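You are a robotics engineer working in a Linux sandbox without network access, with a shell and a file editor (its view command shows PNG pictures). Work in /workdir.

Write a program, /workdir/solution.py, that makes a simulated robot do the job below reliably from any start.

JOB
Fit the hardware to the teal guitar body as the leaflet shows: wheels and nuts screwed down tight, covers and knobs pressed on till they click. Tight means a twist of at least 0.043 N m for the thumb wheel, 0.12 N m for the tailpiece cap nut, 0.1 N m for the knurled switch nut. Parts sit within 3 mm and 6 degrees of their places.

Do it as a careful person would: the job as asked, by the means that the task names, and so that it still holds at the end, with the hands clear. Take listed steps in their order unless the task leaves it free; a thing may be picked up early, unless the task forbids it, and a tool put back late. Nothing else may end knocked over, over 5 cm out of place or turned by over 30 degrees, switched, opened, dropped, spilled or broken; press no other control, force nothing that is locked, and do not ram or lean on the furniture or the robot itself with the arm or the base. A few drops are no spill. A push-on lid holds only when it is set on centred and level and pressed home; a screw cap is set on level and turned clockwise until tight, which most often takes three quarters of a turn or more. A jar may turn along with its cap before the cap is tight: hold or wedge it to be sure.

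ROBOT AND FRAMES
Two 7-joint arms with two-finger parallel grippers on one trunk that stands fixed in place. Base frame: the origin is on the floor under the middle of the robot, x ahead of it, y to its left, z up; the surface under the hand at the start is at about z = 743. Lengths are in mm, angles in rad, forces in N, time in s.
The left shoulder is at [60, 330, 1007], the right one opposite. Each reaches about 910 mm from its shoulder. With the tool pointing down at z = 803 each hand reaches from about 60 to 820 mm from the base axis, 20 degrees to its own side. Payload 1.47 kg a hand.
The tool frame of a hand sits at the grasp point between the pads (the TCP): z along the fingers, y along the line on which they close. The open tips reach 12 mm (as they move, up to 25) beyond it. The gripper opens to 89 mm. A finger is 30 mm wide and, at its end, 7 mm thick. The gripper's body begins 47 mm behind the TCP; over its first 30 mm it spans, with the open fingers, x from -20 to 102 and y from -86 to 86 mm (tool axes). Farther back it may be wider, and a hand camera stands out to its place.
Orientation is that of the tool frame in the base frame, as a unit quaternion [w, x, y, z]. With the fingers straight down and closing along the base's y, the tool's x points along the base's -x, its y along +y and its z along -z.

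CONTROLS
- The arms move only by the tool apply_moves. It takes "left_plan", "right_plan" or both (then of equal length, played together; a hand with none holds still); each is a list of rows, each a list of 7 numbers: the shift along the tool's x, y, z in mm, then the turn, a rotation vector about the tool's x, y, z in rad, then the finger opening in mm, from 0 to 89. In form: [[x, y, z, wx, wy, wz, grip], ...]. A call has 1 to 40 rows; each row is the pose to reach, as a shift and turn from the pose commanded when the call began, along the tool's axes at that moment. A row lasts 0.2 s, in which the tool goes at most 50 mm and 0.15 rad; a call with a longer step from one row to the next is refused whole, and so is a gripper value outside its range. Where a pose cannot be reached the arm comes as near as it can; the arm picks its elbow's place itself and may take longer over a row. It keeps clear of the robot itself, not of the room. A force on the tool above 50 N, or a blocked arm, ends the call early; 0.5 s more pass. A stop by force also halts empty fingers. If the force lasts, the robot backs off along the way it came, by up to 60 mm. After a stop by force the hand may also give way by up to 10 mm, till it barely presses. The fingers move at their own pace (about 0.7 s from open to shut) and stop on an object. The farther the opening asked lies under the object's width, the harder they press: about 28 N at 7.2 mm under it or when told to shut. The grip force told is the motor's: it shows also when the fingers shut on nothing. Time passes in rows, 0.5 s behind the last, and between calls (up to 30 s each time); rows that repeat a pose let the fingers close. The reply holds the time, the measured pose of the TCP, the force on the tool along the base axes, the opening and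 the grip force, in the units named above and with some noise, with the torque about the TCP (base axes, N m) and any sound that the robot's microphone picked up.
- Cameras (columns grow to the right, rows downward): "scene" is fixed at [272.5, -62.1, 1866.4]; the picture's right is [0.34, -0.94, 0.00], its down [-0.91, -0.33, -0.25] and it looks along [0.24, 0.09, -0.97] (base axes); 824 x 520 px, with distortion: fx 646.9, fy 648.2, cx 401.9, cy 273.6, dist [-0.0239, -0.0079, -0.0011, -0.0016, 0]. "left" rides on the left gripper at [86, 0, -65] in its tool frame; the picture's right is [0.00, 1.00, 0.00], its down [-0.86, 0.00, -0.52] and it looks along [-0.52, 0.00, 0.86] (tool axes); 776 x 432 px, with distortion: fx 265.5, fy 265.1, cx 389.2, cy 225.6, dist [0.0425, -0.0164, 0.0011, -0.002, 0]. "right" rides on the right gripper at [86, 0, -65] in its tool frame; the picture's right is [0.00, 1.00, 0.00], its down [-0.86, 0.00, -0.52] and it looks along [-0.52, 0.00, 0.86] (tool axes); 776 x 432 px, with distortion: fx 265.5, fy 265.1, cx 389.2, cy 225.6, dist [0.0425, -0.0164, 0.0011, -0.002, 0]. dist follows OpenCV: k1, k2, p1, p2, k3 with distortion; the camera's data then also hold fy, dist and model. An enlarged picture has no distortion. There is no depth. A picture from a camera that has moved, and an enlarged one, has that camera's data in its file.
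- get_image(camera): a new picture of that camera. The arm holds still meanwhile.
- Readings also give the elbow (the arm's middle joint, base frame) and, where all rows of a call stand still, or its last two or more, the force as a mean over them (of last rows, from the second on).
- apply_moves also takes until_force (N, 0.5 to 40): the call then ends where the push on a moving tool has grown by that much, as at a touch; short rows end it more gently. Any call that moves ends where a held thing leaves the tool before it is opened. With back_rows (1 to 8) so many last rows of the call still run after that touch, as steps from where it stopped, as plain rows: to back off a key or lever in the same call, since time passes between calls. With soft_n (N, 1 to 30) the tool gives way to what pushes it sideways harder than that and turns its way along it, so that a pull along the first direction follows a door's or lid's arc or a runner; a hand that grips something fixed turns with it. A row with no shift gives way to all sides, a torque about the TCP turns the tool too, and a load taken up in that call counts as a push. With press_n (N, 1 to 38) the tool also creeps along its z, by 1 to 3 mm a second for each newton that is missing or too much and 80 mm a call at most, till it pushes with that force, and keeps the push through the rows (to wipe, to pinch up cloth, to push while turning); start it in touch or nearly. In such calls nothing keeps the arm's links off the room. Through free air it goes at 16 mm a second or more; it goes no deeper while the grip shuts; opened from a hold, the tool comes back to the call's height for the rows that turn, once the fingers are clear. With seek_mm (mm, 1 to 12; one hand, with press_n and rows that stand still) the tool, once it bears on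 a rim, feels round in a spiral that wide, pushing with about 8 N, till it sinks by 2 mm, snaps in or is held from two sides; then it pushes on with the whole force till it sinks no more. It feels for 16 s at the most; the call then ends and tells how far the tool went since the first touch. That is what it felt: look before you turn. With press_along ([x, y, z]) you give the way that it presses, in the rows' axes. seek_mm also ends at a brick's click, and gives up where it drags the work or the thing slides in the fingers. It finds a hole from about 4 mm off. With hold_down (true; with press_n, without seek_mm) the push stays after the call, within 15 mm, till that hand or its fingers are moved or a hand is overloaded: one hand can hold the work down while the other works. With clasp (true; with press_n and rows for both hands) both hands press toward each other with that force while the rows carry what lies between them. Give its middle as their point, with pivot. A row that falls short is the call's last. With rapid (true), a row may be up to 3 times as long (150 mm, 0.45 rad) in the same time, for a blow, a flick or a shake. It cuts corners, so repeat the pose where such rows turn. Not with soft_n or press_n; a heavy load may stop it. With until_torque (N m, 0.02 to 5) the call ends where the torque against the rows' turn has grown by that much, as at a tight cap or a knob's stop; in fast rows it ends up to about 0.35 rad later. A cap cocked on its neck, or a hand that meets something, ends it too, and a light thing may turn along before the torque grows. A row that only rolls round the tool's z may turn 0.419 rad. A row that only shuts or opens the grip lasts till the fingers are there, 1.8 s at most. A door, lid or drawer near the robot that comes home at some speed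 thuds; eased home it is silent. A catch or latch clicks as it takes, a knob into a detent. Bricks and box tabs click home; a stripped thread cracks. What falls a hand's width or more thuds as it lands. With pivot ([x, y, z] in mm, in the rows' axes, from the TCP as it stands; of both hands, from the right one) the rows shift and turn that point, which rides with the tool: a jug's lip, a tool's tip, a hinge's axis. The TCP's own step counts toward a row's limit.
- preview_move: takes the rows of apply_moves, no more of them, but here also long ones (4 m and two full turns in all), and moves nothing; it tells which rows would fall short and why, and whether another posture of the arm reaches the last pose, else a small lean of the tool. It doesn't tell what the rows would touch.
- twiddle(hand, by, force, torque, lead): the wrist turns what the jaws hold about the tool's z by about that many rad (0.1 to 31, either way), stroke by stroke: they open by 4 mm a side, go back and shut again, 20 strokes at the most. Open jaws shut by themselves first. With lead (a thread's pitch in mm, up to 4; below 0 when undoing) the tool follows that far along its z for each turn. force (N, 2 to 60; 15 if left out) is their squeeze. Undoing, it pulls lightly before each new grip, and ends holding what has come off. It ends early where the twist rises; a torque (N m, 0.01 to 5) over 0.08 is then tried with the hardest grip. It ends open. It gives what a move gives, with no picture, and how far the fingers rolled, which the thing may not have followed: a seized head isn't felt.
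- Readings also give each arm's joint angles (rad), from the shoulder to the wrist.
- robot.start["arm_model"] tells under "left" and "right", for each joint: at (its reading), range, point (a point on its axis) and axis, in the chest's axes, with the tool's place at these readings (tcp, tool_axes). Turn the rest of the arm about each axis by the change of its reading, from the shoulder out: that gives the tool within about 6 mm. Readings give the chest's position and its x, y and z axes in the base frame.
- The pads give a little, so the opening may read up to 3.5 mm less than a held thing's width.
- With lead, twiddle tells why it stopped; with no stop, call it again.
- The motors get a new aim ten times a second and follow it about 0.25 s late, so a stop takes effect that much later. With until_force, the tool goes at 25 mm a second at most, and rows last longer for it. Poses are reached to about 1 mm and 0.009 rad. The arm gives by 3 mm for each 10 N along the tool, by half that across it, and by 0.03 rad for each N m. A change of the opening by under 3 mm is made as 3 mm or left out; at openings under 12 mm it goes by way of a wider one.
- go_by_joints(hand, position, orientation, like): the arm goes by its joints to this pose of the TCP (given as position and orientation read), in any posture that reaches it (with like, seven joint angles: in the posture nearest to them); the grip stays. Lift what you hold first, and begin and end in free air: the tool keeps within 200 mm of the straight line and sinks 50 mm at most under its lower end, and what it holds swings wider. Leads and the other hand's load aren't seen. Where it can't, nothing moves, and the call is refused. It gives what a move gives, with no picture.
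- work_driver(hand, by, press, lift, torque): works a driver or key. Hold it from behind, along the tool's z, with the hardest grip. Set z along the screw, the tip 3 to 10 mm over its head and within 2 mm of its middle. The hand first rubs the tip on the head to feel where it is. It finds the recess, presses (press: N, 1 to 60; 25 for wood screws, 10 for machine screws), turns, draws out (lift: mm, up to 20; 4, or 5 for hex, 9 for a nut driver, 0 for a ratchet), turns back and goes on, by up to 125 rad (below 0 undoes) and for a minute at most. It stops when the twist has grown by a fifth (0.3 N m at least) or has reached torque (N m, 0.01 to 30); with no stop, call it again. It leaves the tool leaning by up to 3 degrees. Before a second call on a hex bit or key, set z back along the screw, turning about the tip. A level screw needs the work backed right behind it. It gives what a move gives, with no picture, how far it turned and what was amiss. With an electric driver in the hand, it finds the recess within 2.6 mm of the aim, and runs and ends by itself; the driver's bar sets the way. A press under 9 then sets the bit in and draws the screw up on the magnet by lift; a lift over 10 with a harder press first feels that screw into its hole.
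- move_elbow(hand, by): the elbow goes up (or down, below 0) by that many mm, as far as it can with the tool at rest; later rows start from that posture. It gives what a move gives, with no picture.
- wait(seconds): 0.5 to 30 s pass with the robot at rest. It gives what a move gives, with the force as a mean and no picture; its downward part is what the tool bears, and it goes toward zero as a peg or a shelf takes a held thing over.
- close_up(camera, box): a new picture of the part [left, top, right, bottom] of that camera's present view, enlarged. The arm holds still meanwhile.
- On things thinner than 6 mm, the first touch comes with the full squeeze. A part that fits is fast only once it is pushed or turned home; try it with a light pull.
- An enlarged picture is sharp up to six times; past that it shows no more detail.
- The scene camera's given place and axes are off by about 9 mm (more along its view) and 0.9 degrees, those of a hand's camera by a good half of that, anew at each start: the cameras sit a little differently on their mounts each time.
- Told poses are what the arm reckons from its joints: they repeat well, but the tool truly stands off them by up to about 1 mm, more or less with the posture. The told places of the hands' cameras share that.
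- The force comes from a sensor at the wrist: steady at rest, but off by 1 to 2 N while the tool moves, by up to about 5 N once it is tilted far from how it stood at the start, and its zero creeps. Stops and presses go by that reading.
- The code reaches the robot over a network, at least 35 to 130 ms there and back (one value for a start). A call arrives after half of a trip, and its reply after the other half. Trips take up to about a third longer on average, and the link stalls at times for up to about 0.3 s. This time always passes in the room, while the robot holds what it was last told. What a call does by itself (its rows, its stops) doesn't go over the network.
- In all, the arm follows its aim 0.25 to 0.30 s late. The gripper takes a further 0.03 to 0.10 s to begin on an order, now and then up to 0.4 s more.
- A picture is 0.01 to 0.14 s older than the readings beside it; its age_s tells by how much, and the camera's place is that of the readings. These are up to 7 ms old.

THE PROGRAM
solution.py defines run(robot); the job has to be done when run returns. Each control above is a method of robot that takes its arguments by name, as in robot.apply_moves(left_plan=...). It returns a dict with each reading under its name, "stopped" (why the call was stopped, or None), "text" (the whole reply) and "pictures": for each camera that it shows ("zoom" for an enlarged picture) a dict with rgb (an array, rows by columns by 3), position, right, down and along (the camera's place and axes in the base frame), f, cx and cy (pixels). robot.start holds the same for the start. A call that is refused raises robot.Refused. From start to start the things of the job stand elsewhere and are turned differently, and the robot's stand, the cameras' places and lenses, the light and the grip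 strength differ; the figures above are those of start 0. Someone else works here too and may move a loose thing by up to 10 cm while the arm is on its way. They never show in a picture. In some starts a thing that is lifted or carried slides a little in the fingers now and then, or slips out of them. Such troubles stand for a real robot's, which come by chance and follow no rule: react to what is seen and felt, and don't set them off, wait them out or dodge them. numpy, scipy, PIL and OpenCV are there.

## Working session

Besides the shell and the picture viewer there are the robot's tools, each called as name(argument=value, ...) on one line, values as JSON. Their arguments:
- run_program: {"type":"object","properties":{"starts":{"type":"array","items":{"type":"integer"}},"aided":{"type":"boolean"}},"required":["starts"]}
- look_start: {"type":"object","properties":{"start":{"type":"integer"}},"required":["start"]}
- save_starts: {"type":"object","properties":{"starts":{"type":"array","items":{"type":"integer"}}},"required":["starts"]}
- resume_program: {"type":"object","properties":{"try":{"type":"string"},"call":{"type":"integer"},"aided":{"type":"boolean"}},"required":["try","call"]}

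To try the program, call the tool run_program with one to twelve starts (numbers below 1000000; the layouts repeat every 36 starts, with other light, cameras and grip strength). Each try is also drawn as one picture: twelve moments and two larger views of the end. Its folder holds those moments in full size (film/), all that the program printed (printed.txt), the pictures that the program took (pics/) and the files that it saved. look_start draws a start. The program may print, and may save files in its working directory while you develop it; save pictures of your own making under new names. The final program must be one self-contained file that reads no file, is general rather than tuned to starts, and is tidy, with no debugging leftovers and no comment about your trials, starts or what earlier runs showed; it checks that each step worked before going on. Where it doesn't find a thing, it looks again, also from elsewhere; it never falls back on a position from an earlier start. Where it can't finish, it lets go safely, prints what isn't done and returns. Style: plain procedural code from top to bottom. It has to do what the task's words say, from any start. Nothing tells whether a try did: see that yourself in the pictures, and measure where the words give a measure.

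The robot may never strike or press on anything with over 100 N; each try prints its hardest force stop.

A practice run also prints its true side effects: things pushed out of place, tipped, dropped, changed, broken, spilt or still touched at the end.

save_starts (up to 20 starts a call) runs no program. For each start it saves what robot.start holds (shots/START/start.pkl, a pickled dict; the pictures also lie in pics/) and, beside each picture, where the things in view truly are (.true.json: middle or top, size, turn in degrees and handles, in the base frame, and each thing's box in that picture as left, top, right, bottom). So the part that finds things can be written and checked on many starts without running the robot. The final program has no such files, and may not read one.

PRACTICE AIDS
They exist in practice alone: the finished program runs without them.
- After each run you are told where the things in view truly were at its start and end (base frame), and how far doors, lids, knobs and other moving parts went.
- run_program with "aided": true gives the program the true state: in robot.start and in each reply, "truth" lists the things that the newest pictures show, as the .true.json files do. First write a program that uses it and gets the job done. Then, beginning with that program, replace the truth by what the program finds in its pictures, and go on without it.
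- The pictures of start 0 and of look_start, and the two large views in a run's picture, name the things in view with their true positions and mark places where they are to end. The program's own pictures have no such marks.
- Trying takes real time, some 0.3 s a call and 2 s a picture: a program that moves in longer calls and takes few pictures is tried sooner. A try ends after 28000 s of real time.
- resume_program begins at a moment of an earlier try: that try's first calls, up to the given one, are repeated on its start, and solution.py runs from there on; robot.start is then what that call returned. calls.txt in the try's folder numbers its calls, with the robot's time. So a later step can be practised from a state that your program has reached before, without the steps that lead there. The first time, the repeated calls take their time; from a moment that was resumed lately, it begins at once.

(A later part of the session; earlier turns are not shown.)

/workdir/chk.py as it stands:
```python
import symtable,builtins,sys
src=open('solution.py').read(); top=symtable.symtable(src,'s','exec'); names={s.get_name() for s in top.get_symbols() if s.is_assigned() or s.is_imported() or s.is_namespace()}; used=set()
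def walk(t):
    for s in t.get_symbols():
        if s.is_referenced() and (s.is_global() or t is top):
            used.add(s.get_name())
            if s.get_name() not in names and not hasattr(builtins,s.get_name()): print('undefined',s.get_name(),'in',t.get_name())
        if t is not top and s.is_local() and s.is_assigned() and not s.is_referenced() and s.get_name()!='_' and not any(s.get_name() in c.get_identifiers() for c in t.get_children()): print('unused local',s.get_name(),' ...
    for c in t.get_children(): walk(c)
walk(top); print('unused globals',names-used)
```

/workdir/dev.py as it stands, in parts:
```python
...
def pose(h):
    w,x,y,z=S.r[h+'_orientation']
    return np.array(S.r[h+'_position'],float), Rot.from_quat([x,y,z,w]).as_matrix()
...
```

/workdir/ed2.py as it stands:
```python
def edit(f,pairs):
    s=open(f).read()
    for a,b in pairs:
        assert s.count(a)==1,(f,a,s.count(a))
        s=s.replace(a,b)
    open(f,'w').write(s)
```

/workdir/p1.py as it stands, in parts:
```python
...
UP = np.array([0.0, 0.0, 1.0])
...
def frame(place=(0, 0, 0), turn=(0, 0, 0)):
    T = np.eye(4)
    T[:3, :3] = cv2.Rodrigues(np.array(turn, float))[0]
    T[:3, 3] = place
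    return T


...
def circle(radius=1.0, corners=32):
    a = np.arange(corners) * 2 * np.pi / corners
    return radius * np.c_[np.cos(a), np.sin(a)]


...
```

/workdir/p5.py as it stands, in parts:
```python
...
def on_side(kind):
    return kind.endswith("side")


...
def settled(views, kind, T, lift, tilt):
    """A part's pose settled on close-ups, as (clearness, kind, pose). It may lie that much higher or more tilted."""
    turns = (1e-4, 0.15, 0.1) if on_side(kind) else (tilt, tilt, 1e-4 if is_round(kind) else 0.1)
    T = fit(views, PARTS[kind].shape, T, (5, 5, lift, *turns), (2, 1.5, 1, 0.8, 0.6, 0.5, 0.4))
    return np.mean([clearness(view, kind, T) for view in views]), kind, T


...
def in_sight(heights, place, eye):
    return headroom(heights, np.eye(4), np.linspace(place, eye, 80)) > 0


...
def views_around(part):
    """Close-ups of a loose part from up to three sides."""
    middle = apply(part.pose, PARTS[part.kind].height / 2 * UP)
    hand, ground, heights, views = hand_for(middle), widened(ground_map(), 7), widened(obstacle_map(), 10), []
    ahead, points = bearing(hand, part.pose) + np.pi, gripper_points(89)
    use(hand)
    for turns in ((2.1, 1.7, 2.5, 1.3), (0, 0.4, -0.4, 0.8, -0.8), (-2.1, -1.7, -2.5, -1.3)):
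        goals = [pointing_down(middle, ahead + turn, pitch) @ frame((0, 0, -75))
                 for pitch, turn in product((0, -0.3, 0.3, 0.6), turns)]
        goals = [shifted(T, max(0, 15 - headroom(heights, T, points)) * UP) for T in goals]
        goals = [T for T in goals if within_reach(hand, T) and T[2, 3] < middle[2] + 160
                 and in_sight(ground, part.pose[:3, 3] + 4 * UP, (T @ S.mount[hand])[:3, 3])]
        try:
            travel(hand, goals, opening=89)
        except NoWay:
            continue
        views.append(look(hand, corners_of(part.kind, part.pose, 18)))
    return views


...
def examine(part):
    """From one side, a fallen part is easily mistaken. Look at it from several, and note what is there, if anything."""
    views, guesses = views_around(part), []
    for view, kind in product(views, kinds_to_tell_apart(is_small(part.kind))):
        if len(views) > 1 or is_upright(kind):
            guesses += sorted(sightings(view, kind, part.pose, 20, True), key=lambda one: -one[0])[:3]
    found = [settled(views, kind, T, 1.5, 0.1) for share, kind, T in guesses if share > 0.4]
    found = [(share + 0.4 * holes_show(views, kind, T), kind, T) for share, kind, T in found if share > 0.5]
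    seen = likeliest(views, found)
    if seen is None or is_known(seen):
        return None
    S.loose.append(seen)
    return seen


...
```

```bash
cd /workdir && python - <<'EOF'
from ed2 import edit
edit('p5.py',[
("in_sight(ground, part.pose[:3, 3] + 4 * UP,", "in_sight(ground, part.pose[:3, 3] + 12 * UP,"),
("""    found = [settled(views, kind, T, 1.5, 0.1) for share, kind, T in guesses if share > 0.4]
""","""    if len(views) > 1 and not on_side(part.kind):  # it may lean on something
        tips = np.r_[circle(0.25, 6), circle(0.5, 8)]
        guesses += [settled(views, part.kind, part.pose @ frame(turn=(*tip, 0)), 1.5, 0.1) for tip in tips]
    found = [settled(views, kind, T, 1.5, 0.1) for share, kind, T in guesses if share > 0.4]
"""),
])
EOF
./mk && python chk.py | grep undefined; awk 'length>120' solution.py; wc solution.py; cat p1.py p2.py
```

```text
 2164 13064 98737 solution.py
"""Fit the hardware to the teal guitar body, in the leaflet's order.

Every thing is a small edge model. The hand cameras find it by matching that model, first in a
picture flattened onto the table, then in close-ups. Poses are 4 x 4 matrices; mm, rad, N.
"""
from itertools import cycle, islice, product
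from types import SimpleNamespace as Bag

import cv2
import numpy as np
from numpy.linalg import inv, norm, pinv
from scipy import fft
from scipy.optimize import least_squares, linprog
from scipy.spatial.transform import Rotation

UP = np.array([0.0, 0.0, 1.0])


# ---------------------------------------------------------------- geometry

def unit(v):
    return v / np.maximum(norm(v, axis=-1, keepdims=True), 1e-12)


def wrap(angle):
    return (angle + np.pi) % (2 * np.pi) - np.pi


def frame(place=(0, 0, 0), turn=(0, 0, 0)):
    T = np.eye(4)
    T[:3, :3] = cv2.Rodrigues(np.array(turn, float))[0]
    T[:3, 3] = place
    return T


def level(place, yaw=0.0):
    return frame(place, (0, 0, yaw))


def shifted(T, by):
    return frame(by) @ T


def apply(T, points):
    return np.asarray(points, float) @ T[:3, :3].T + T[:3, 3]


def turn_of(R):
    return Rotation.from_matrix(R[:3, :3]).as_rotvec()


def yaw_of(T):
    return np.arctan2(-T[0, 1], T[1, 1])


def tilt_of(T):
    return np.arccos(min(1.0, abs(T[2, 2])))


def apart(A, B):
    """Distance between two poses, seen from above."""
    return norm(A[:2, 3] - B[:2, 3])


def distance(A, B):
    """Distance between two poses, with their turn counted at a hand's length."""
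    return norm(A[:3, 3] - B[:3, 3]) + 100 * norm(turn_of(inv(A) @ B))


def circle(radius=1.0, corners=32):
    a = np.arange(corners) * 2 * np.pi / corners
    return radius * np.c_[np.cos(a), np.sin(a)]


def oblong(length, width, corner=0.0):
    out = []
    for k, (sx, sy) in enumerate([(1, 1), (-1, 1), (-1, -1), (1, -1)]):
        for a in (k + np.linspace(0, 1, 5 if corner else 1)) * np.pi / 2:
            out.append([sx * (length / 2 - corner) + corner * np.cos(a),
                        sy * (width / 2 - corner) + corner * np.sin(a)])
    return np.array(out)


# ---------------------------------------------------------------- edge models
# A shape has convex solids that hide things, and edge samples: point, direction, the normals of the two
# faces that meet there, whether it is a crease or shows only as a silhouette, and whether it is telling.
# Telling edges border a face that looks upward; those show best, also on bright metal.

def samples(a, b, face1, face2, crease, spacing):
    n = max(1, round(norm(b - a) / spacing))
    telling = max(face1[2], face2[2]) > 0.4
    return [[*(a + (b - a) * (i + 0.5) / n), *unit(b - a), *face1, *face2, crease, telling] for i in range(n)]


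def loft(outline, levels, at=(0, 0), rims=None, spacing=2.0):
    """An outline swept upward through (scale, z) levels; rims lists the levels with a clear edge."""
    rings = [np.c_[outline * scale + at, np.full(len(outline), z)] for scale, z in levels]
    n = len(outline)
    edges, solids, faces = [], [], [np.tile(-UP, (n, 1))]
    for low, high in zip(rings, rings[1:]):
        side = unit(np.cross(np.roll(low, -1, 0) - low, high - low))
        faces.append(side)
        solids.append(np.r_[np.c_[side, (side * low).sum(1)], [[0, 0, 1, high[0, 2]], [0, 0, -1, -low[0, 2]]]])
        for i in range(n):
            edges += samples(low[i], high[i], side[i - 1], side[i], False, spacing)
    faces.append(np.tile(UP, (n, 1)))
    for k in range(len(rings)) if rims is None else rims:
        for i in range(n):
            edges += samples(rings[k][i], rings[k][(i + 1) % n], faces[k][i], faces[k + 1][i], True, spacing)
    return Bag(edges=np.array(edges), solids=solids)


def turned(levels, at=(0, 0), rims=None):
    return loft(circle(corners=32 if levels[0][0] > 5 else 16), levels, at, rims)


def block(length, width, bottom, top, at=(0, 0), corner=0.0, rims=None, spacing=2.0):
    return loft(oblong(length, width, corner), [(1, bottom), (1, top)], at, rims, spacing)


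def mark(outline, z, at=(0, 0), spacing=2.0):
    """A line drawn on a level face, or the mouth of a hole in it."""
    ring = np.c_[outline + at, np.full(len(outline), z)]
    edges = [e for a, b in zip(ring, np.roll(ring, -1, 0)) for e in samples(a, b, UP, UP, True, spacing)]
    return Bag(edges=np.array(edges), solids=[])


def hole(radius, z, at=(0, 0)):
    return mark(circle(radius, 32 if radius > 5 else 16), z, at)


def joined(*shapes):
    return Bag(edges=np.concatenate([s.edges for s in shapes]), solids=[p for s in shapes for p in s.solids])


def carried(shape, T):
    edges = shape.edges.copy()
    edges[:, :12] = (edges[:, :12].reshape(-1, 4, 3) @ T[:3, :3].T).reshape(-1, 12)
    edges[:, :3] += T[:3, 3]
    normals = [s[:, :3] @ T[:3, :3].T for s in shape.solids]
    return Bag(edges=edges, solids=[np.c_[n, s[:, 3] + n @ T[:3, 3]] for n, s in zip(normals, shape.solids)])


def hump(length, width, bottom, top):
    """Half of an oval bar that lies along x."""
    a = np.linspace(0, np.pi, 9)
    section = np.c_[-bottom - (top - bottom) * np.sin(a), width / 2 * np.cos(a)]
    shape = carried(loft(section, [(1, -length / 2), (1, length / 2)]), frame(turn=(0, np.pi / 2, 0)))
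    shape.edges[:, 13] = shape.edges[:, [8, 11]].max(1) > 0.4
    return shape


# ---------------------------------------------------------------- the things of the job
# A part's origin is the middle of its underside, with x along its length. Its face is the height at which most of
# its telling edges lie.

STRINGS = np.arange(6) - 2.5
KNOB = joined(turned([(12.5, 0), (12.45, 12.4), (10.2, 14.1)], rims=(0, 1)), hole(7.05, 14.1))
PARTS = {
    "thumb wheel": Bag(
        length=19, width=19, height=7, face=7,
        shape=joined(turned([(9.3, 3), (9.3, 7)]), hole(2.2, 7))),
    "saddle bridge": Bag(
        length=88, width=13, height=12, face=8.5,
        shape=joined(block(87.9, 12.8, 0, 8.4), hole(2.67, 8.4, (-37, 0)), hole(2.67, 8.4, (37, 0)),
                     *[loft(oblong(8.9, 6), [(1, 8.4), ((1, 0.15), 12)], (10.35 * k, 0)) for k in STRINGS])),
    "tailpiece": Bag(
        length=102, width=18, height=12, face=4.8,
        shape=joined(block(101.9, 17.9, 0, 4.8), hole(4.75, 4.8, (-41, 0)), hole(4.75, 4.8, (41, 0)),
                     hump(60, 18.4, 4.8, 11.6))),
    "cap nut": Bag(
        length=17, width=17, height=15, face=13,
        shape=turned([(8.4, 0), (8.5, 13)])),
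    "switch ring": Bag(
        length=33, width=33, height=1.7, face=1.7,
        shape=joined(turned([(16.55, 0), (16.55, 1.7)], rims=(1,)), hole(6.38, 1.7))),
    "switch nut": Bag(
        length=19.5, width=19.5, height=6.1, face=6.1,
        shape=joined(turned([(9.55, 0), (9.55, 6.1)], rims=(1,)), hole(6.3, 6.1))),
    "pickup": Bag(
        length=85, width=35, height=23, face=21.5,
        shape=joined(Bag(edges=np.zeros((0, 14)), solids=block(84, 34, 0, 8).solids),
                     block(80.1, 29, 19.7, 20.7, rims=(1,)), *[hole(2.35, 23, (10 * k, 0)) for k in STRINGS])),
    "cover": Bag(
        length=86, width=35.2, height=14, face=14,
        shape=joined(block(86, 35.2, 0, 14, corner=5), *[hole(2.44, 14, (10 * k, 0)) for k in STRINGS])),
    "gold knob": Bag(length=25, width=25, height=14.1, face=13.3, shape=KNOB),
    "black knob": Bag(length=25, width=25, height=14.1, face=13.3, shape=KNOB),
}
KINDS = list(PARTS)

# The body's origin is the middle of the bridge cavity's mouth, with y toward the tail.
BODY_HEIGHT = 45.4
OUTLINE = np.array([
    (0, 231), (-45, 229), (-89, 220), (-120, 201), (-140, 178), (-153, 150), (-160, 112), (-157, 80),
    (-145, 52), (-127, 25), (-108, -3), (-100, -30), (-104, -58), (-118, -92), (-126, -125), (-120, -148),
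    (-104, -161), (-88, -158), (-75, -139), (-60, -129), (-45, -133), (-39, -150), (-37, -172), (-28, -185),
    (0, -188), (28, -185), (37, -172), (41, -153), (52, -147), (68, -152), (77, -172), (84, -193),
    (98, -197), (115, -191), (126, -170), (130, -143), (125, -112), (106, -63), (103, -40), (115, -7),
    (130, 15), (146, 42), (156, 68), (160, 100), (158, 126), (150, 158), (131, 188), (100, 208), (67, 222)], float)
POSTS = [(-37, 53), (37, 53)]
STUDS = [(-41, 105), (41, 105)]
POTS = [(-72, 186), (-107, 148), (-118, 99), (-105, 50)]
CAVITIES = [(0, 0), (0, -90)]
CAVITY, CAVITY_DEPTH = (85.9, 35.6), 10
SWITCH = (82, -94)
CLEARINGS = [(45, 172), (100, 115), (0, 170), (95, 40)]  # bare stretches of the top, where a part can be laid aside
FITTINGS = {
    **{at: turned([(2, 0), (2, 6.7), (1.7, 6.9), (1.7, 17.8), (0.7, 19)], at, (0, 2, 3, 4)) for at in POSTS},
    **{at: joined(turned([(7.2, 0), (7.2, 1.6), (6.4, 2.3)], at, (1,)),
                  turned([(4, 2.3), (4, 13.2), (3, 16)], at, (2,))) for at in STUDS},
    **{at: joined(loft(circle(corners=6), [(6.8, 0), (6.8, 1.25), (6.13, 2.3)], at, (1,)),
                  turned([(3, 2.3), (3, 10.3), (1.87, 11.6)], at, (1,))) for at in POTS},
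    **{at: mark(oblong(*CAVITY), 0, at) for at in CAVITIES},
    SWITCH: joined(turned([(6, 0), (6, 6.8), (4.5, 8.5)], SWITCH, (1, 2)),
                   turned([(2, 8.5), (2, 14), (3.5, 24), (3.5, 28.4), (1.5, 30)], SWITCH, (3,))),
}
NECK_POCKET = mark(oblong(54, 45), 0, (0, -153.5))

# Grips: the width between the pads, and how low and how high above the underside the finger tips may be.
GRIPS = {
    "thumb wheel": Bag(width=18.6, low=1.2, high=4.4),
    "saddle bridge": Bag(width=12.8, low=1.5, high=5),
    "tailpiece": Bag(width=17.9, low=1, high=2.8),
    "cap nut": Bag(width=16.9, low=4, high=8.5),
    "switch ring": Bag(width=33.1, low=-3.2, high=-1.2),
    "switch nut": Bag(width=19.1, low=0.8, high=3.4),
    "pickup": Bag(width=29, low=14, high=16.5),
    "cover": Bag(width=35.2, low=4.5, high=9.5),
    "gold knob": Bag(width=25, low=4, high=8.5),
    "black knob": Bag(width=25, low=4, high=8.5),
}


# A small part that has fallen may lie on its side or on its head. Each such way to lie is a kind of its own.
OVERTURNED = frame(turn=(np.pi, 0, 0))
TUMBLERS = {  # their whole shape, and the radius of the hole in their underside
    "thumb wheel": (joined(PARTS["thumb wheel"].shape, turned([(4.5, 0), (4.5, 3)], rims=(0,))), 2.2),
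    "cap nut": (turned([(8.5, 0), (8.5, 10), (8.5, 13)]), 4.4),
    "switch nut": (turned([(9.55, 0), (9.55, 6.1)]), 6.3),
    "gold knob": (KNOB, 3.2),
    "black knob": (KNOB, 3.2),
}


def add_way_to_lie(kind, on):
    """On its side, a part has its top toward +x."""
    part, (shape, bore) = PARTS[kind], TUMBLERS[kind]
    if on == "head":
        length, height, face = part.width, part.height, part.height - 3 * (kind == "thumb wheel")
        rest = shifted(OVERTURNED, part.height * UP)
    else:
        length, height, face = part.height, part.width, part.width / 2
        rest = frame((-part.height / 2, 0, part.width / 2), (0, np.pi / 2, 0))
    shape = carried(joined(shape, carried(hole(bore, 0), OVERTURNED)), rest)
    shape.edges[:, 13] = shape.edges[:, [8, 11]].max(1) > 0.4 if on == "head" else shape.edges[:, 2] > 2
    PARTS[f"{kind} on its {on}"] = Bag(length=length, width=part.width, height=height, face=face, shape=shape,
                                       upright=kind, rest=rest)
    low, high = (face - 10, max(face - 5, face / 2)) if on == "head" else (face - 8, face - 2)
    GRIPS[f"{kind} on its {on}"] = Bag(width=GRIPS[kind].width, low=max(0.5, low), high=high)


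for name in KINDS:
    PARTS[name].upright, PARTS[name].rest = name, np.eye(4)
for name, side in product(TUMBLERS, ("side", "head")):
    add_way_to_lie(name, side)


def steps(kind, places, entry, taken, home, thread=None, clicks=False):
    return [Bag(kind=kind, at=at, entry=entry, taken=taken, home=home, thread=thread, clicks=clicks) for at in places]


# The leaflet's steps. Three heights of the part's underside above the body go with each: where the part meets its
# seat, under which the seat has taken it, and at home. A thread's floor is the least height at which the finger tips
# begin a turn; its torque leaves a margin over what counts as tight.
STEPS = [
    *steps("thumb wheel", POSTS, 19, 6, 0.4, thread=Bag(lead=0.7, turns=5, torque=0.11, floor=2.3)),
    *steps("saddle bridge", [(0, 53)], 19, 10, 7.7),
    *steps("tailpiece", [(0, 105)], 16, 4.5, 2.5),
    *steps("cap nut", STUDS, 16, 16.8, 7.2, thread=Bag(lead=1.25, turns=7, torque=0.18, floor=16.6)),
    *steps("switch ring", [SWITCH], 30, 7.5, 0.2),
    *steps("switch nut", [SWITCH], 30, 9.5, 1.7, thread=Bag(lead=1, turns=6, torque=0.16, floor=3.6)),
    *steps("pickup", CAVITIES, 0, -7.5, -9.6),
    *steps("cover", CAVITIES, 13, 7, 0.3, clicks=True),
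    *[step for kind, at in zip(("black knob", "gold knob") * 2, POTS)
      for step in steps(kind, [at], 11.6, 6, 2.3, clicks=True)],
]

MAT = Bag(length=343, width=469, height=3, shape=mark(oblong(343, 469), 3, spacing=8))
BOARD = Bag(length=118, width=98, height=8, shape=mark(oblong(118, 98), 8, spacing=3))
PEGS = [(x, y) for x in (-42, -4.3, 4.3, 42) for y in (-26.3, 26.3)]
LEAFLET = Bag(width=423, height=301, lean=0.51)


# ---------------------------------------------------------------- the gripper

def tip_reach(opening):
    """How far the finger tips reach beyond the TCP; they swing on 55 mm links."""
    return np.sqrt(55 ** 2 - (opening / 2 - 8.935) ** 2) - 30.04


def gripper_boxes(opening):
    """Boxes (x0, x1, y0, y1, z0, z1) in the tool frame: both fingers first, then hand, camera and wrist."""
    y, tip = opening / 2, tip_reach(opening)
    finger = [(-12.5, 12.5, y, y + 7, tip - 43, tip), (-16, 16, y, y + 7, tip - 43, tip - 2.5),
              (-8, 8, y, y + 13, tip - 43, tip - 9), (-10, 10, y, y + 24, tip - 58, tip - 40),
              (-12, 12, y, y + 42, tip - 100, tip - 56)]
    mirrored = [(x0, x1, -y1, -y0, z0, z1) for x0, x1, y0, y1, z0, z1 in finger]
    return finger + mirrored + [(-26, 26, -48, 48, -120, -47), (-52, -26, -20, 20, -120, -63),
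                                (26, 106, -18, 18, -100, -47), (-55, 55, -55, 55, -270, -120)]


def finger_solids(tool, opening):
    """The fingers, a little fat, as they hide things from their hand's camera."""
    boxes = [block(x1 - x0 + 1, y1 - y0 + 0.6, z0, z1 + 0.5, ((x0 + x1) / 2, (y0 + y1) / 2), spacing=99)
             for x0, x1, y0, y1, z0, z1 in gripper_boxes(opening)[:10]]
    return carried(joined(*boxes), tool).solids


# ---------------------------------------------------------------- pictures

def view_of(picture):
    """A picture made ready for matching."""
    rgb, f = picture["rgb"], picture["f"]
    if "dist" in picture:
        K = np.array([[f, 0, picture["cx"]], [0, picture["fy"], picture["cy"]], [0, 0, 1]])
        square = K.copy()
        square[1, 1] = f
        rgb = cv2.undistort(rgb, K, np.array(picture["dist"]), None, square)
    told = frame(picture["position"], turn_of(np.c_[picture["right"], picture["down"], picture["along"]]))
    tones = cv2.GaussianBlur(np.sqrt(rgb.astype(np.float32) + 8), (0, 0), 1.0 if f > 400 else 0.7)
    return Bag(rgb=rgb, tones=tones, told=told, camera=told, f=f, blockers=[],
               centre=np.array([picture["cx"], picture["cy"]]), size=np.array(rgb.shape[1::-1]))


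def project(view, points):
    q = apply(inv(view.camera), points)
    return q[..., :2] / np.maximum(q[..., 2:], 1.0) * view.f + view.centre


def in_picture(view, pixels, border=5):
    return ((pixels > border) & (pixels < view.size - border)).all(-1)


def sample(image, pixels):
    pixels = np.clip(pixels, -9999, 9999).astype(np.float32)
    return cv2.remap(image, pixels[..., 0], pixels[..., 1], cv2.INTER_LINEAR, borderMode=cv2.BORDER_REPLICATE)


def hidden(points, eye, solids):
    out = np.zeros(len(points), bool)
    for planes in solids:
        gap = planes[:, 3] - 0.05 - points @ planes[:, :3].T
        rate = (eye - points) @ planes[:, :3].T
        t = gap / np.where(abs(rate) < 1e-9, 1e-9, rate)
        out |= np.where(rate < 0, t, 0).max(1) < np.where(rate >= 0, t, 1).min(1).clip(max=1)
    return out


def unblocked(view):
    """Which pixels the fingers leave free."""
    u, v = np.meshgrid(*(np.arange(2, n, 4) for n in view.size))
    rays = np.stack([u - view.centre[0], v - view.centre[1], np.full(u.shape, view.f)], -1) * 200 / view.f
    blocked = hidden(apply(view.camera, rays.reshape(-1, 3)), view.camera[:3, 3], view.blockers).reshape(u.shape)
    return cv2.resize(cv2.dilate(blocked.astype(np.uint8), np.ones((5, 5))), tuple(view.size)) == 0


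def facing_edges(view, shape, T):
    """The edge samples of a shape at T that it turns to the camera, in the shape's own frame."""
    edges, eye = shape.edges, apply(inv(T), view.camera[:3, 3])
    ray = unit(eye - edges[:, :3])
    front1, front2 = (ray * edges[:, 6:9]).sum(1), (ray * edges[:, 9:12]).sum(1)
    edges = edges[np.where(edges[:, 12] > 0, np.maximum(front1, front2) > 0.15, front1 * front2 < 0)]
    return edges[~hidden(edges[:, :3], eye, shape.solids)]


def seen_edges(view, shape, T):
    """Those of the facing edges that lie in the picture and behind nothing."""
    edges = facing_edges(view, shape, T)
    edges = edges[in_picture(view, project(view, apply(T, edges[:, :3])))]
    return edges[~hidden(apply(T, edges[:, :3]), view.camera[:3, 3], view.blockers)]


def telling(edges):
    return edges[edges[:, 13] > 0]


def outline_in(view, edges, T):
    """Pixels and picture normals of edge samples."""
    pixels = project(view, apply(T, edges[:, :3]))
    along = unit(project(view, apply(T, edges[:, :3] + 0.1 * edges[:, 3:6])) - pixels)
    return pixels, along[:, ::-1] * [1, -1]


def nearest_edges(view, pixels, normals, reach):
    """For each pixel: how far along its normal the likeliest picture edge lies, and a weight for it."""
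    steps = np.arange(-reach - 1, reach + 1.01, 0.5)
    line = pixels[:, None] + steps[None, :, None] * normals[:, None]
    sideways = normals[:, None, ::-1] * [1, -1]
    profile = sum(sample(view.tones, line + k * sideways) for k in (-1.5, 0, 1.5)) / 3
    slope, steps = norm(profile[:, 2:] - profile[:, :-2], axis=2), steps[1:-1]
    middle = slope[:, 1:-1]
    peak = (middle >= slope[:, :-2]) & (middle > slope[:, 2:])
    k = np.argmax(peak * np.sqrt(middle) * np.exp(-0.7 * (steps[1:-1] / reach) ** 2), 1) + 1
    i = np.arange(len(pixels))
    a, b, c = slope[i, k - 1], slope[i, k], slope[i, k + 1]
    offset = steps[k] + np.clip(0.25 * (a - c) / np.minimum(a - 2 * b + c, -1e-6), -0.5, 0.5)
    return offset, np.clip((b * peak[i, k - 1] - 0.1) / 0.25, 0, 1)


def edge_field(tones, blur):
    """Edge direction as a doubled angle (so dark-to-light equals light-to-dark), of length 1 where clear."""
    gx, gy = cv2.Scharr(tones, -1, 1, 0, scale=1 / 32), cv2.Scharr(tones, -1, 0, 1, scale=1 / 32)
    xx, yy, xy = (cv2.GaussianBlur((a * b).sum(2), (0, 0), blur) for a, b in ((gx, gx), (gy, gy), (gx, gy)))
    return ((xx - yy + 2j * xy) / (xx + yy + 0.05 / blur)).astype(np.complex64)


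# ---------------------------------------------------------------- matching

def flattened(view, z, box, cell):
    """The picture laid onto the plane at z (rows along x, columns along y), and where it is valid."""
    x, y = np.meshgrid(np.arange(box[0], box[1], cell), np.arange(box[2], box[3], cell), indexing="ij")
    points = np.stack([x, y, np.full(x.shape, z)], -1)
    pixels = project(view, points)
    coarse = points[::4, ::4]
    blocked = hidden(coarse.reshape(-1, 3), view.camera[:3, 3], view.blockers).reshape(coarse.shape[:2])
    blocked = cv2.resize(cv2.dilate(blocked.astype(np.uint8), np.ones((3, 3))), x.shape[::-1])
    return Bag(view=view, z=z, origin=points[0, 0, :2], cell=cell, pixels=pixels,
               valid=in_picture(view, pixels, 3) & (blocked == 0))


def spectrum_of(flat):
    if not hasattr(flat, "spectrum"):
        field = edge_field(sample(flat.view.tones, flat.pixels), 0.8) * flat.valid
        flat.spectrum = fft.fft2(field, [fft.next_fast_len(n + 40) for n in field.shape])
    return flat.spectrum


def cast(view, shape, T, face):
    """The telling edges that a shape at T turns to the camera, cast from there onto the level of face."""
    edges, eye = telling(facing_edges(view, shape, T)), apply(inv(T), view.camera[:3, 3])
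    ends = edges[:, :3], edges[:, :3] + edges[:, 3:6]
    a, b = (eye + (end - eye) * (eye[2] - face) / (eye[2] - end[:, 2:]) for end in ends)
    return np.c_[a, unit(b - a)]


def candidates(flat, shape, face, yaws, count, least, around=None):
    """Poses at which the shape's telling edges, lying face above the plane, match best.

    A shape without a flat top is matched as it would look if it lay around that place.
    """
    spectrum, eye = spectrum_of(flat), flat.view.camera[:3, 3]
    grow = (eye[2] - flat.z) / (eye[2] - flat.z - face)
    edges = telling(shape.edges[(shape.edges[:, 12] > 0) & (abs(shape.edges[:, 2] - face) < 2)])
    rows, columns = flat.valid.shape
    best, best_yaw = np.zeros((rows, columns), np.float32), np.zeros((rows, columns))
    for yaw in yaws:
        if around is not None:
            edges = cast(flat.view, shape, level((*around, flat.z), yaw), face)
        spin = np.exp(1j * yaw)
        at = (edges[:, 0] + 1j * edges[:, 1]) * spin * grow / flat.cell
        kernel = np.zeros(spectrum.shape, np.complex64)
        index = np.rint(np.c_[at.real, at.imag]).astype(int) % kernel.shape
        np.add.at(kernel, tuple(index.T), np.conj((edges[:, 3] + 1j * edges[:, 4]) * spin) ** 2 / len(edges))
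        score = fft.ifft2(spectrum * np.conj(fft.fft2(kernel))).real[:rows, :columns]
        best_yaw[score > best] = yaw
        best = np.maximum(best, score)
    window = 2 * round(6 / flat.cell) + 1
    peaks = np.argwhere((best > least) & (best == cv2.dilate(best, np.ones((window, window)))))
    found = []
    for i, j in sorted(peaks, key=lambda p: -best[p[0], p[1]])[:count]:
        place = eye[:2] + (flat.origin + flat.cell * np.array([i, j]) - eye[:2]) / grow
        found.append((float(best[i, j]), level((*place, flat.z), best_yaw[i, j])))
    return found


def best_of(view, shape, poses, blur):
    """The pose, of many alike, at which the shape's telling edges match the picture best."""
    middle = poses[len(poses) // 2]
    edges = telling(seen_edges(view, shape, middle))
    if len(edges) < 8:
        return middle
    edges = edges[::1 + len(edges) // 150]
    normals = outline_in(view, edges, middle)[1]
    field = edge_field(view.tones, blur)
    pixels = project(view, edges[:, :3] @ poses[:, :3, :3].transpose(0, 2, 1) + poses[:, None, :3, 3])
    inside = in_picture(view, pixels)
    pixels = np.where(inside[..., None], pixels, 0).round().astype(int)
    match = (field[pixels[..., 1], pixels[..., 0]] * (normals[:, 0] - 1j * normals[:, 1]) ** 2).real
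    return poses[np.argmax((match * inside).sum(1))]


def equations(view, edges, T, reach):
    """Picture misfit of the edges, its weights, and its derivatives by T's and the camera's own small motions."""
    pixels, normals = outline_in(view, edges, T)
    offset, weight = nearest_edges(view, pixels, normals, reach)
    to_camera = inv(view.camera) @ T
    q = apply(to_camera, edges[:, :3])
    by_point = np.c_[normals, -(normals * q[:, :2]).sum(1) / q[:, 2]] * view.f / q[:, 2:]
    by_shift = by_point @ to_camera[:3, :3]
    return offset, weight, np.c_[by_shift, np.cross(edges[:, :3], by_shift), -by_point, -np.cross(q, by_point)]


def fit(views, shape, T, slack, reaches, mount_slack=None):
    """Settle T on the edges of the views, searching them within each of reaches (mm) in turn.

    slack (mm and rad, in the shape's axes) tells how far off T may well be. With mount_slack the camera's mount
    is settled too, and the views' cameras are corrected.
    """
    expected = T
    stiffness = 1 / np.r_[slack, [1e-6] * 6 if mount_slack is None else mount_slack] ** 2
    for k, reach in enumerate(reaches):
        if k % 3 == 0:
            shown = [seen_edges(view, shape, T) for view in views]
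        rows, spreads = [], []
        for view, edges in zip(views, shown):
            if len(edges):
                pixels = max(2.5, reach * view.f / np.median(apply(inv(view.camera) @ T, edges[:, :3])[:, 2]))
                rows.append(equations(view, edges, T, pixels))
                spreads.append(np.full(len(edges), max(0.7, pixels / 5)))
        if not rows:
            break
        offset, weight, slopes = (np.concatenate(column) for column in zip(*rows))
        spread = np.concatenate(spreads)
        strays = [inv(expected) @ T, inv(views[0].told) @ views[0].camera]
        stray = np.concatenate([np.r_[one[:3, 3], turn_of(one)] for one in strays])
        if mount_slack is None:
            stray[6:] = 0
        step = np.zeros(12)
        for leniency in (4, 3, 2, 1.5, 1, 1, 1):
            w = weight / (1 + ((offset - slopes @ step) / (spread * leniency)) ** 2) / 2.5 ** 2
            step = np.linalg.solve(slopes.T @ (slopes * w[:, None]) + np.diag(stiffness),
                                   slopes.T @ (w * offset) - stiffness * stray)
        T = T @ frame(step[:3], step[3:6])
        if mount_slack is not None:
            for view in views:
                view.camera = view.camera @ frame(step[6:9], step[9:])
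    return T


def agreement(view, shape, T, within=0.25):
    """The share of the shape's telling edges in view that lie within so many mm of picture edges, and their number.

    Edges that run lengthwise and crosswise count alike, so that a mere line does not pass for a bar.
    """
    edges = telling(seen_edges(view, shape, T))
    if len(edges) < 8:
        return 0.0, 0
    pixels, normals = outline_in(view, edges, T)
    tolerance = max(1.0, within * view.f / norm(view.camera[:3, 3] - T[:3, 3]))
    offset, weight = nearest_edges(view, pixels, normals, 1.5 * tolerance + 1)
    met, lengthwise = weight * (abs(offset) < tolerance), abs(edges[:, 3]) > abs(edges[:, 4])
    shares = [(met[group].sum() + 3 * met.mean()) / (group.sum() + 3) for group in (lengthwise, ~lengthwise)]
    return float(np.sqrt(shares[0] * shares[1])), len(edges)


def colour_at(view, T, points):
    pixels = project(view, apply(T, points))
    return np.median(sample(view.rgb, pixels[None])[0], axis=0).astype(float)
```

```bash
cd /workdir && cat p3.py
```

```text
# ---------------------------------------------------------------- the robot

S = Bag()  # all that is known so far; begin() sets it up
HANDS = ("left", "right")
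SHOULDER = {"left": np.array([60.0, 330, 1007]), "right": np.array([60.0, -330, 1007])}
JOINT_SIGNS = {"left": np.array([-1, 1, -1, 1, -1, 1, -1]), "right": np.ones(7)}
FINGERS_DOWN = frame(turn=(0, np.pi, 0))
MOUNT_SLACK = np.array([5, 5, 5, 0.01, 0.01, 0.01])


class Setback(Exception):
    """A step did not work; its text says why."""


class NoWay(Setback):
    """The hand cannot get there, and stays clear of everything."""


class Stuck(Exception):
    """The job cannot go on; its text says why."""


def call(control, **arguments):
    try:
        reply = getattr(S.robot, control)(**arguments)
    except S.robot.Refused as why:
        S.aimed = dict(S.tool)
        raise Setback(f"the robot refused: {why}") from why
    if "left_position" in reply:
        S.readings = reply
        S.tool = {hand: tool_in(reply, hand) for hand in HANDS}
    sounds = [line for line in reply["text"].split("\n") if line.startswith("heard")]
    S.clicks += any("snap" in line or "click" in line for line in sounds)
    return reply


def tool_in(reply, hand):
    w, x, y, z = reply[hand + "_orientation"]
    return frame(reply[hand + "_position"], Rotation.from_quat([x, y, z, w]).as_rotvec())


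def width(hand):
    return S.readings[hand + "_grip_width"]


def force_on(hand):
    return np.array(S.readings[hand + "_wrist_force"])


def joint_angles(hand):
    return np.array(S.readings[hand + "_joint angles"])


def pointing_down(place, heading, pitch=0.0, roll=0.0):
    """A tool pose. The camera looks along heading; a positive pitch swings the fingers toward the camera's side."""
    return level(place, heading) @ FINGERS_DOWN @ frame(turn=(0, pitch, 0)) @ frame(turn=(roll, 0, 0))


def bearing(hand, T):
    return np.arctan2(*(T[:2, 3] - SHOULDER[hand][:2])[::-1])


def wrist_angle(hand, T):
    """The last joint's angle at T with the elbow up. It cannot pass half a turn."""
    return wrap(bearing(hand, T) - yaw_of(T) - np.pi)


def within_reach(hand, T, spare=15):
    """Whether the arm is long enough for T, and need not reach across close in front of the trunk."""
    to_wrist = T[:3, 3] - 247 * T[:3, 2] - SHOULDER[hand]
    axial, across = to_wrist @ T[:3, 2], -np.sign(SHOULDER[hand][1]) * np.arctan2(to_wrist[1], to_wrist[0])
    return 100 < np.hypot(axial, norm(to_wrist - axial * T[:3, 2]) - 76) < 649 - spare and across < 1.3 - spare / 200


def spin_to(hand, start, goal):
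    """The hand's turn about the vertical from where it is to the goal, the way round that the wrist allows."""
    wrist = joint_angles(hand)[6] * JOINT_SIGNS[hand][6]
    spin = wrist + wrap(wrist_angle(hand, start) - wrist) - wrist_angle(hand, goal)
    return spin + wrap(bearing(hand, goal) - bearing(hand, start))


def between(A, B, step, spin=None):
    """Poses from A to B in rows of at most step mm, turning about the vertical by spin."""
    spin = wrap(yaw_of(B) - yaw_of(A)) if spin is None else spin
    rest = turn_of(inv(A) @ frame(turn=-spin * UP) @ B)
    n = int(max(1, np.ceil(norm(B[:3, 3] - A[:3, 3]) / step), np.ceil((abs(spin) + norm(rest)) / 0.135)))
    poses = []
    for share in np.arange(1, n + 1) / n:
        poses.append(frame(turn=share * spin * UP) @ A @ frame(turn=share * rest))
        poses[-1][:3, 3] = A[:3, 3] + share * (B[:3, 3] - A[:3, 3])
    return poses


def play(hand, poses, **options):
    """Take the tool through the poses. Returns the last reply; it ends at the first stop.

    Rows count from the pose last commanded, which the robot does not tell: S.aimed keeps track of it.
    """
    origin = S.aimed[hand]
    for first in range(0, len(poses), 40):
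        moves = [inv(origin) @ T for T in poses[first:first + 40]]
        rows = [[*map(float, T[:3, 3]), *map(float, turn_of(T)), float(S.opening[hand])] for T in moves]
        reply = call("apply_moves", **{hand + "_plan": rows}, **options)
        if reply["stopped"]:
            break
        origin = origin @ moves[-1]
    miss = inv(origin) @ S.tool[hand]
    if options and (reply["stopped"] or "press_n" in options):
        way = unit(moves[-1][:3, 3] if reply["stopped"] else np.array(options.get("press_along", UP)))
        S.aimed[hand] = origin @ frame(way * (way @ miss[:3, 3]))
    elif reply["stopped"] or norm(miss[:3, 3]) > 4 or norm(turn_of(miss)) > 0.04:
        S.aimed[hand] = S.tool[hand]
    else:
        share = 0 if options else 0.3 if norm(origin[:3, 3] - S.aimed[hand][:3, 3]) < 60 else 0.7
        S.aimed[hand] = origin @ frame(share * miss[:3, 3], share * turn_of(miss))
    return reply


def move(hand, goal, step=40, rest=0, **options):
    start = S.aimed[hand]
    return play(hand, between(start, goal, step, spin_to(hand, start, goal)) + [goal] * rest, **options)


def rise(hand, by, step=8):
    return move(hand, shifted(S.aimed[hand], by * UP), step)


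def pause(hand, rows=2):
    aimed = S.aimed[hand]
    if not play(hand, [aimed] * rows)["stopped"]:
        S.aimed[hand] = aimed


def settle_on(hand, goal, within=0.8):
    """Bring the tool to rest at the goal, a short way off. The arm skips tiny steps, so it hops to mend a miss."""
    poses = between(S.aimed[hand], goal, 12, spin_to(hand, S.aimed[hand], goal))
    for _ in range(4):
        if play(hand, poses + [goal])["stopped"]:
            raise Setback(f"the {hand} hand was stopped: {S.readings['stopped']}")
        miss = inv(goal) @ S.tool[hand]
        if norm(miss[:2, 3]) < within and norm(turn_of(miss)) < 0.012:
            return
        poses = between(S.aimed[hand], shifted(goal, 2 * UP), 12) + [goal]
    if norm(miss[:3, 3]) > 3 or norm(turn_of(miss)) > 0.04:
        raise Setback(f"the {hand} hand does not get where it should")


def set_opening(hand, opening):
    if opening != S.opening[hand]:
        S.opening[hand] = opening
        pause(hand, 1)


def lower(hand, by, force=3.0, step=2):
    """Go straight down, but stop at a touch. Tells whether there was one."""
    return move(hand, shifted(S.aimed[hand], -by * UP), step, until_force=force)["stopped"] is not None


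def look(hand, points=None):
    """A picture from the hand's camera: all of its view, or a close-up that holds the points."""
    if points is None:
        picture = call("get_image", camera=hand)["pictures"][hand]
    else:
        lens = S.lens[hand]
        lens.camera = S.tool[hand] @ S.mount[hand]
        pixels = project(lens, points)
        low, high = pixels.min(0).clip(0, lens.size), pixels.max(0).clip(0, lens.size)
        half = lens.size / 2 * np.clip(((high - low + 6) / lens.size).max(), 1 / 6, 1)
        middle = np.clip((low + high) / 2, half, lens.size - half)
        box = [int(k) for k in (*(middle - half), *(middle + half))]
        picture = call("close_up", camera=hand, box=box)["pictures"]["zoom"]
    return hand_view(hand, picture, S.tool[hand], width(hand))


def hand_view(hand, picture, tool, opening):
    """The camera's pose is taken from the tool's, so that what is seen and what is read agree."""
    view = view_of(picture)
    view.tool, view.blockers = tool, finger_solids(tool, opening)
    view.told = view.camera = tool @ S.mount[hand]
    return view


def corners_of(kind, T, margin):
    """Points that a close-up of the part should hold."""
    part = PARTS[kind]
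    outline = footprint(kind, margin)
    return apply(T, np.concatenate([np.c_[outline, np.full(len(outline), z)] for z in (0, part.height)]))


def is_round(kind):
    return PARTS[kind].length == PARTS[kind].width


def footprint(kind, margin=0.0):
    part = PARTS[kind]
    if is_round(kind):
        return circle(part.width / 2 + margin, 16)
    return oblong(part.length + 2 * margin, part.width + 2 * margin)


def underside(kind, margin=0.0):
    """Points round the rim of a part's underside, and along its middle or round its hub."""
    outline, shares = footprint(kind, margin), [0] if is_round(kind) else np.arange(12) / 12
    rim = np.array([a + (b - a) * share for a, b in zip(outline, np.roll(outline, 1, 0)) for share in shares])
    if kind == "thumb wheel":
        return np.r_[np.c_[rim, np.full(len(rim), 3)], np.c_[rim / 2, np.zeros(len(rim))]]
    return np.c_[np.r_[rim, rim * (1, 0)], np.zeros(2 * len(rim))]


# ---------------------------------------------------------------- what stands in the way

MAP_ORIGIN, MAP_SIZE = np.array([100, -650]), np.array([1000, 1450])  # one cell per mm
ROUGH_TABLE_Z = 741


def table_z():
    return ROUGH_TABLE_Z if S.body is None else S.body[2, 3] - BODY_HEIGHT


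def cells(points):
    return np.clip(np.rint(points[..., :2] - MAP_ORIGIN), 0, MAP_SIZE - 1).astype(np.int32)


def raise_map(heights, T, outline, top):
    ring = cells(apply(T, np.c_[outline, np.zeros(len(outline))]))
    low, high = ring.min(0), ring.max(0) + 1
    patch = heights[low[0]:high[0], low[1]:high[1]]
    inside = cv2.fillPoly(np.zeros(patch.shape, np.uint8), [np.ascontiguousarray((ring - low)[:, ::-1])], 1)
    patch[inside > 0] = np.maximum(patch[inside > 0], top)


def ground_map():
    """Heights of what a part can lie on: table, mat, peg board and body."""
    heights = np.full(MAP_SIZE, table_z(), np.float32)
    for T, thing in ((S.mat, MAT), (S.board, BOARD)):
        if T is not None:
            raise_map(heights, T, oblong(thing.length, thing.width), table_z() + thing.height)
    floor = heights.copy()
    raise_map(heights, S.body, OUTLINE, S.body[2, 3])
    for at in CAVITIES:
        raise_map(floor, S.body, oblong(*CAVITY) + at, S.body[2, 3] - CAVITY_DEPTH)
    return np.where(floor > table_z() + 20, floor, heights)


def obstacle_map(without=None, with_loose=True):
    """Heights of everything that is known, but for one part or all loose ones."""
    if S.body is None:
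        return np.full(MAP_SIZE, ROUGH_TABLE_Z + 110, np.float32)
    heights = ground_map()
    for at, fitting in FITTINGS.items():
        if fitting.solids:
            for radius, height in ((7.2, 2.5), (6 if at == SWITCH else 4, fitting.edges[:, 2].max() + 1)):
                raise_map(heights, S.body, circle(radius) + at, S.body[2, 3] + height)
    for at in PEGS if S.board is not None else []:
        raise_map(heights, S.board, circle(3) + at, table_z() + BOARD.height + 5)
    for part in S.fitted + (S.loose if with_loose else []):
        if part is not without:
            T = pose_of(part)
            top = corners_of(part.kind, T, 0)[:, 2].max()
            if part.kind == "tailpiece":
                raise_map(heights, T, oblong(61, 18), top)
                top -= 7
            raise_map(heights, T, footprint(part.kind), top)
    if S.leaflet is not None:
        depth = LEAFLET.height * np.sin(LEAFLET.lean)
        for x in np.arange(0, depth, 5):
            strip = oblong(depth + 60 - x, LEAFLET.width + 16) + ((depth + 60 + x) / 2 - 8, 0)
            raise_map(heights, S.leaflet, strip, table_z() + (x + 5) / np.tan(LEAFLET.lean))
    heights[:, cells(np.array([0, S.wall - 8]))[1]:] = 2000
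    return heights


def pose_of(part):
    return part.pose if part.on_body is None else S.body @ part.on_body


def widened(heights, margin):
    return cv2.dilate(heights, cv2.getStructuringElement(cv2.MORPH_ELLIPSE, (2 * margin + 1,) * 2))


def gripper_points(opening):
    """Points spread over the undersides of the gripper's boxes, and up the wrist."""
    points = []
    for x0, x1, y0, y1, z0, z1 in gripper_boxes(opening):
        step = 3.5 if z1 > 0 else 9
        xs, ys = (np.linspace(a, b, 2 + int((b - a) / step)) for a, b in ((x0, x1), (y0, y1)))
        points += [(x, y, z1) for x in xs for y in ys] + [(x, y, z0) for x in (x0, x1) for y in (y0, y1)]
    return np.array(points)


def headroom(heights, T, points):
    """How far the points, carried by T, could sink before they meet something."""
    points = apply(T, points)
    at = cells(points)
    return float((points[:, 2] - heights[at[:, 0], at[:, 1]]).min())


def carried_points(hand, opening):
    """Points over the gripper and what it holds."""
    points = [gripper_points(width(hand))]
    if S.held[hand] is None:
        return np.concatenate(points + [gripper_points(opening)])
    kind = S.held[hand].kind
    return np.concatenate(points + [apply(S.in_hand[hand], underside(kind)), corners_of(kind, S.in_hand[hand], 0)])


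# ---------------------------------------------------------------- ways for the arm

def arm_at(hand, angles):
    """The joints' places and axes, and the tool's pose, at these joint angles."""
    model, T = S.arm_model[hand], S.chest
    places, axes = [], []
    for point, axis, angle in zip(np.array(model["point"]), np.array(model["axis"]), angles - model["at"]):
        places.append(apply(T, point))
        axes.append(T[:3, :3] @ axis)
        T = T @ frame(point, axis * angle) @ frame(-point)
    return np.array(places), np.array(axes), T @ frame(model["tcp"], turn_of(np.transpose(model["tool_axes"])))


def wall_gap(places, axes):
    """How far the housings of elbow and wrist stand off the wall."""
    return S.wall - max(places[3, 1] + 75 * abs(axes[3, 1]) + 55, places[5, 1] + 60 * abs(axes[5, 1]) + 45)


UNDER_WRIST = np.c_[np.concatenate([circle(radius, 16) for radius in (20, 45, 70, 95)]), np.full(64, -62)]


def rehearse(hand, poses, heights):
    """The least gap to the wall as the arm follows the poses (-inf if it cannot), and its last joint angles."""
    angles = joint_angles(hand)
    low, high = np.transpose(S.arm_model[hand]["range"]) + [[0.15], [-0.15]]
    low[4], high[4], low[5] = -2.3, 2.3, 0.12  # beyond these the wrist flips over
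    low, high = np.minimum(low, angles - 0.03), np.maximum(high, angles + 0.03)
    gaps = []
    for goal in poses:
        if not within_reach(hand, goal, spare=4):
            return -np.inf, angles
        for _ in range(2):
            places, axes, T = arm_at(hand, angles)
            miss = np.r_[goal[:3, 3] - T[:3, 3], turn_of(goal @ inv(T))]
            angles = angles + pinv(np.c_[np.cross(axes, T[:3, 3] - places), axes].T) @ miss
        wrist_hits = tilt_of(goal) > 0.4 and headroom(heights, frame(places[5]), UNDER_WRIST) < 0
        if wrist_hits or (angles < low).any() or (angles > high).any():
            return -np.inf, angles
        gaps.append(wall_gap(places, axes))
    return min(gaps), angles


# Each schedule lists stops: the place (start, halfway, goal) and the share of the hand's turn made by then.
SCHEDULES = ([(1, 0.5)], [(0, 1), (1, 1)], [(1, 0), (1, 1)], [(1, 0), (2, 0)])


def clear_heights(path, heights, points, slope):
    """For each pose of a path, a height that clears everything there; they change by slope mm a row at most."""
    needed = [max(T[2, 3] + 10 - headroom(heights, T, points) for T in [A] + between(A, B, 12))
              for A, B in zip(path, path[1:])]
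    needed = np.maximum([needed[0]] + needed, needed + [needed[-1]])
    rows = np.arange(len(path))
    return (needed - slope * abs(rows[:, None] - rows)).max(1)


def way_to(hand, goal, heights, points, below):
    """Poses that rise clear of everything, and poses that cross to above the goal and come down on it; or None.

    A part is carried slowly and low, so that it comes to no harm if it falls.
    """
    start, laden = S.aimed[hand], S.held[hand] is not None
    spin = spin_to(hand, start, goal)
    rest = turn_of(inv(start) @ frame(turn=-spin * UP) @ goal)
    middle = (start[:3, 3] + goal[:3, 3]) / 2
    inward = unit(np.r_[500, SHOULDER[hand][1] / 2, middle[2]] - middle)
    least_gap = min(15, wall_gap(*arm_at(hand, joint_angles(hand))[:2]) - 3)
    ways = []
    for detour in (0, 70, 140):
        places = [start[:3, 3], middle + detour * inward, goal[:3, 3]]
        for schedule in SCHEDULES:
            stops = [(0, 0), *schedule, (2, 1)]
            poses = [frame(turn=share * spin * UP) @ start @ frame(turn=share * rest) for _, share in stops]
            poses = [shifted(T, places[k] - T[:3, 3]) for T, (k, _) in zip(poses, stops)]
            legs = zip(poses, poses[1:], np.diff([share for _, share in stops]) * spin)
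            path = [start] + [T for A, B, turn in legs for T in between(A, B, 22 if laden else 45, turn)]
            zs = np.maximum(clear_heights(path, heights, points, 22 if laden else 0), min(start[2, 3], goal[2, 3]))
            path = [shifted(T, (z - T[2, 3] if laden else max(0, z - T[2, 3])) * UP) for T, z in zip(path, zs)]
            ascent = between(start, path[0], 20) if abs(path[0][2, 3] - start[2, 3]) > 1 else []
            descent = between(path[-1], goal, 20) if abs(path[-1][2, 3] - goal[2, 3]) > 1 else []
            gap, angles = rehearse(hand, ascent + path[1:] + descent + [shifted(goal, -below * UP)], heights)
            if gap > least_gap and zs.max() < 1300:
                cost = max(zs.max(), min(start[2, 3], goal[2, 3]) + 40) + 2 * len(path) + 3 * max(0, 35 - gap)
                ways.append((cost + 60 * abs(angles[2]), ascent, path[1:] + descent))
        if ways and min(len(ascent) for _, ascent, _ in ways) < 7:
            break
    return min(ways, key=lambda way: way[0])[1:] if ways else None


def travel(hand, goals, opening=None, below=0):
    """Go to the first of the goals to which there is a way, with room to go on that far below. Tells which it is."""
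    opening = S.opening[hand] if opening is None else opening
    heights, points = widened(obstacle_map(), 10), carried_points(hand, opening)
    if S.held[hand] is not None:
        heights = np.maximum(heights, table_z() + 14)  # in case a part lies where none is known
    ways = ((k, way_to(hand, goal, heights, points, below)) for k, goal in enumerate(goals))
    for k, (ascent, onward) in islice(((k, way) for k, way in ways if way is not None), 2):
        path = [ascent[-1] if ascent else S.aimed[hand]] + onward
        if opening != S.opening[hand] and ascent:
            play(hand, ascent)
            ascent = []
        S.opening[hand] = opening
        reply = play(hand, ascent + onward + [goals[k]] * 2)
        if reply["stopped"]:
            raise Setback(f"the {hand} hand was stopped on its way: {reply['stopped']}")
        if distance(S.tool[hand], goals[k]) < 9:
            return k
        back = path[np.argmin([distance(S.tool[hand], T) for T in path])::-1]  # it fell short: back the way it came
        play(hand, between(S.aimed[hand], back[0], 20) + back[1:])
    raise NoWay(f"the {hand} hand has no free way")


def any_heading(hand, place, pitch=0.0):
    """Tool poses at a place, the one with the wrist in the middle of its range first."""
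    ahead = bearing(hand, frame(place)) + np.pi
    return [pointing_down(place, ahead + turn, pitch) for turn in (0, 0.8, 1.6, -0.8)]


def is_twisted(hand, drift=1.0):
    """Whether the arm is in a posture from which straight moves may not bring it back."""
    angles = joint_angles(hand)
    return abs(angles[2]) > drift or abs(angles[4]) > 2.4 or angles[5] < 0.05 or not within_reach(hand, S.tool[hand], 3)


def swing_elbow(hand, swing):
    """The elbow drifts round as the hand turns here and there. Bring it back over the shoulder, or that far beside."""
    goals = any_heading(hand, (490, SHOULDER[hand][1] / 2, 1020))
    if is_twisted(hand, 1.4):
        rise(hand, max(0, 1020 - S.aimed[hand][2, 3]), step=20)
    else:
        travel(hand, goals)
    x, y, z, w = Rotation.from_matrix(goals[0][:3, :3]).as_quat()
    call("go_by_joints", hand=hand, position=goals[0][:3, 3].tolist(), orientation=[w, x, y, z],
         like=[0.37 - swing, -0.06, swing, 1.95, 0, 1.25, 0])
    S.aimed[hand] = S.tool[hand]


def park(hand):
    """Put the hand out of the other's way, high above its own side of the table."""
    place = np.array([430, SHOULDER[hand][1], 1270])
    if norm(S.tool[hand][:3, 3] - place) > 20:
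        if is_twisted(hand):
            swing_elbow(hand, 0)
        travel(hand, any_heading(hand, place))


def other(hand):
    return "left" if hand == "right" else "right"


def use(hand):
    """Make way for this hand, and take the body to be where its arm reckons it."""
    park(other(hand))
    S.body = S.body_by.get(hand, S.body)
    if is_twisted(hand, 0.6) and S.held[hand] is None:
        swing_elbow(hand, 0)
```

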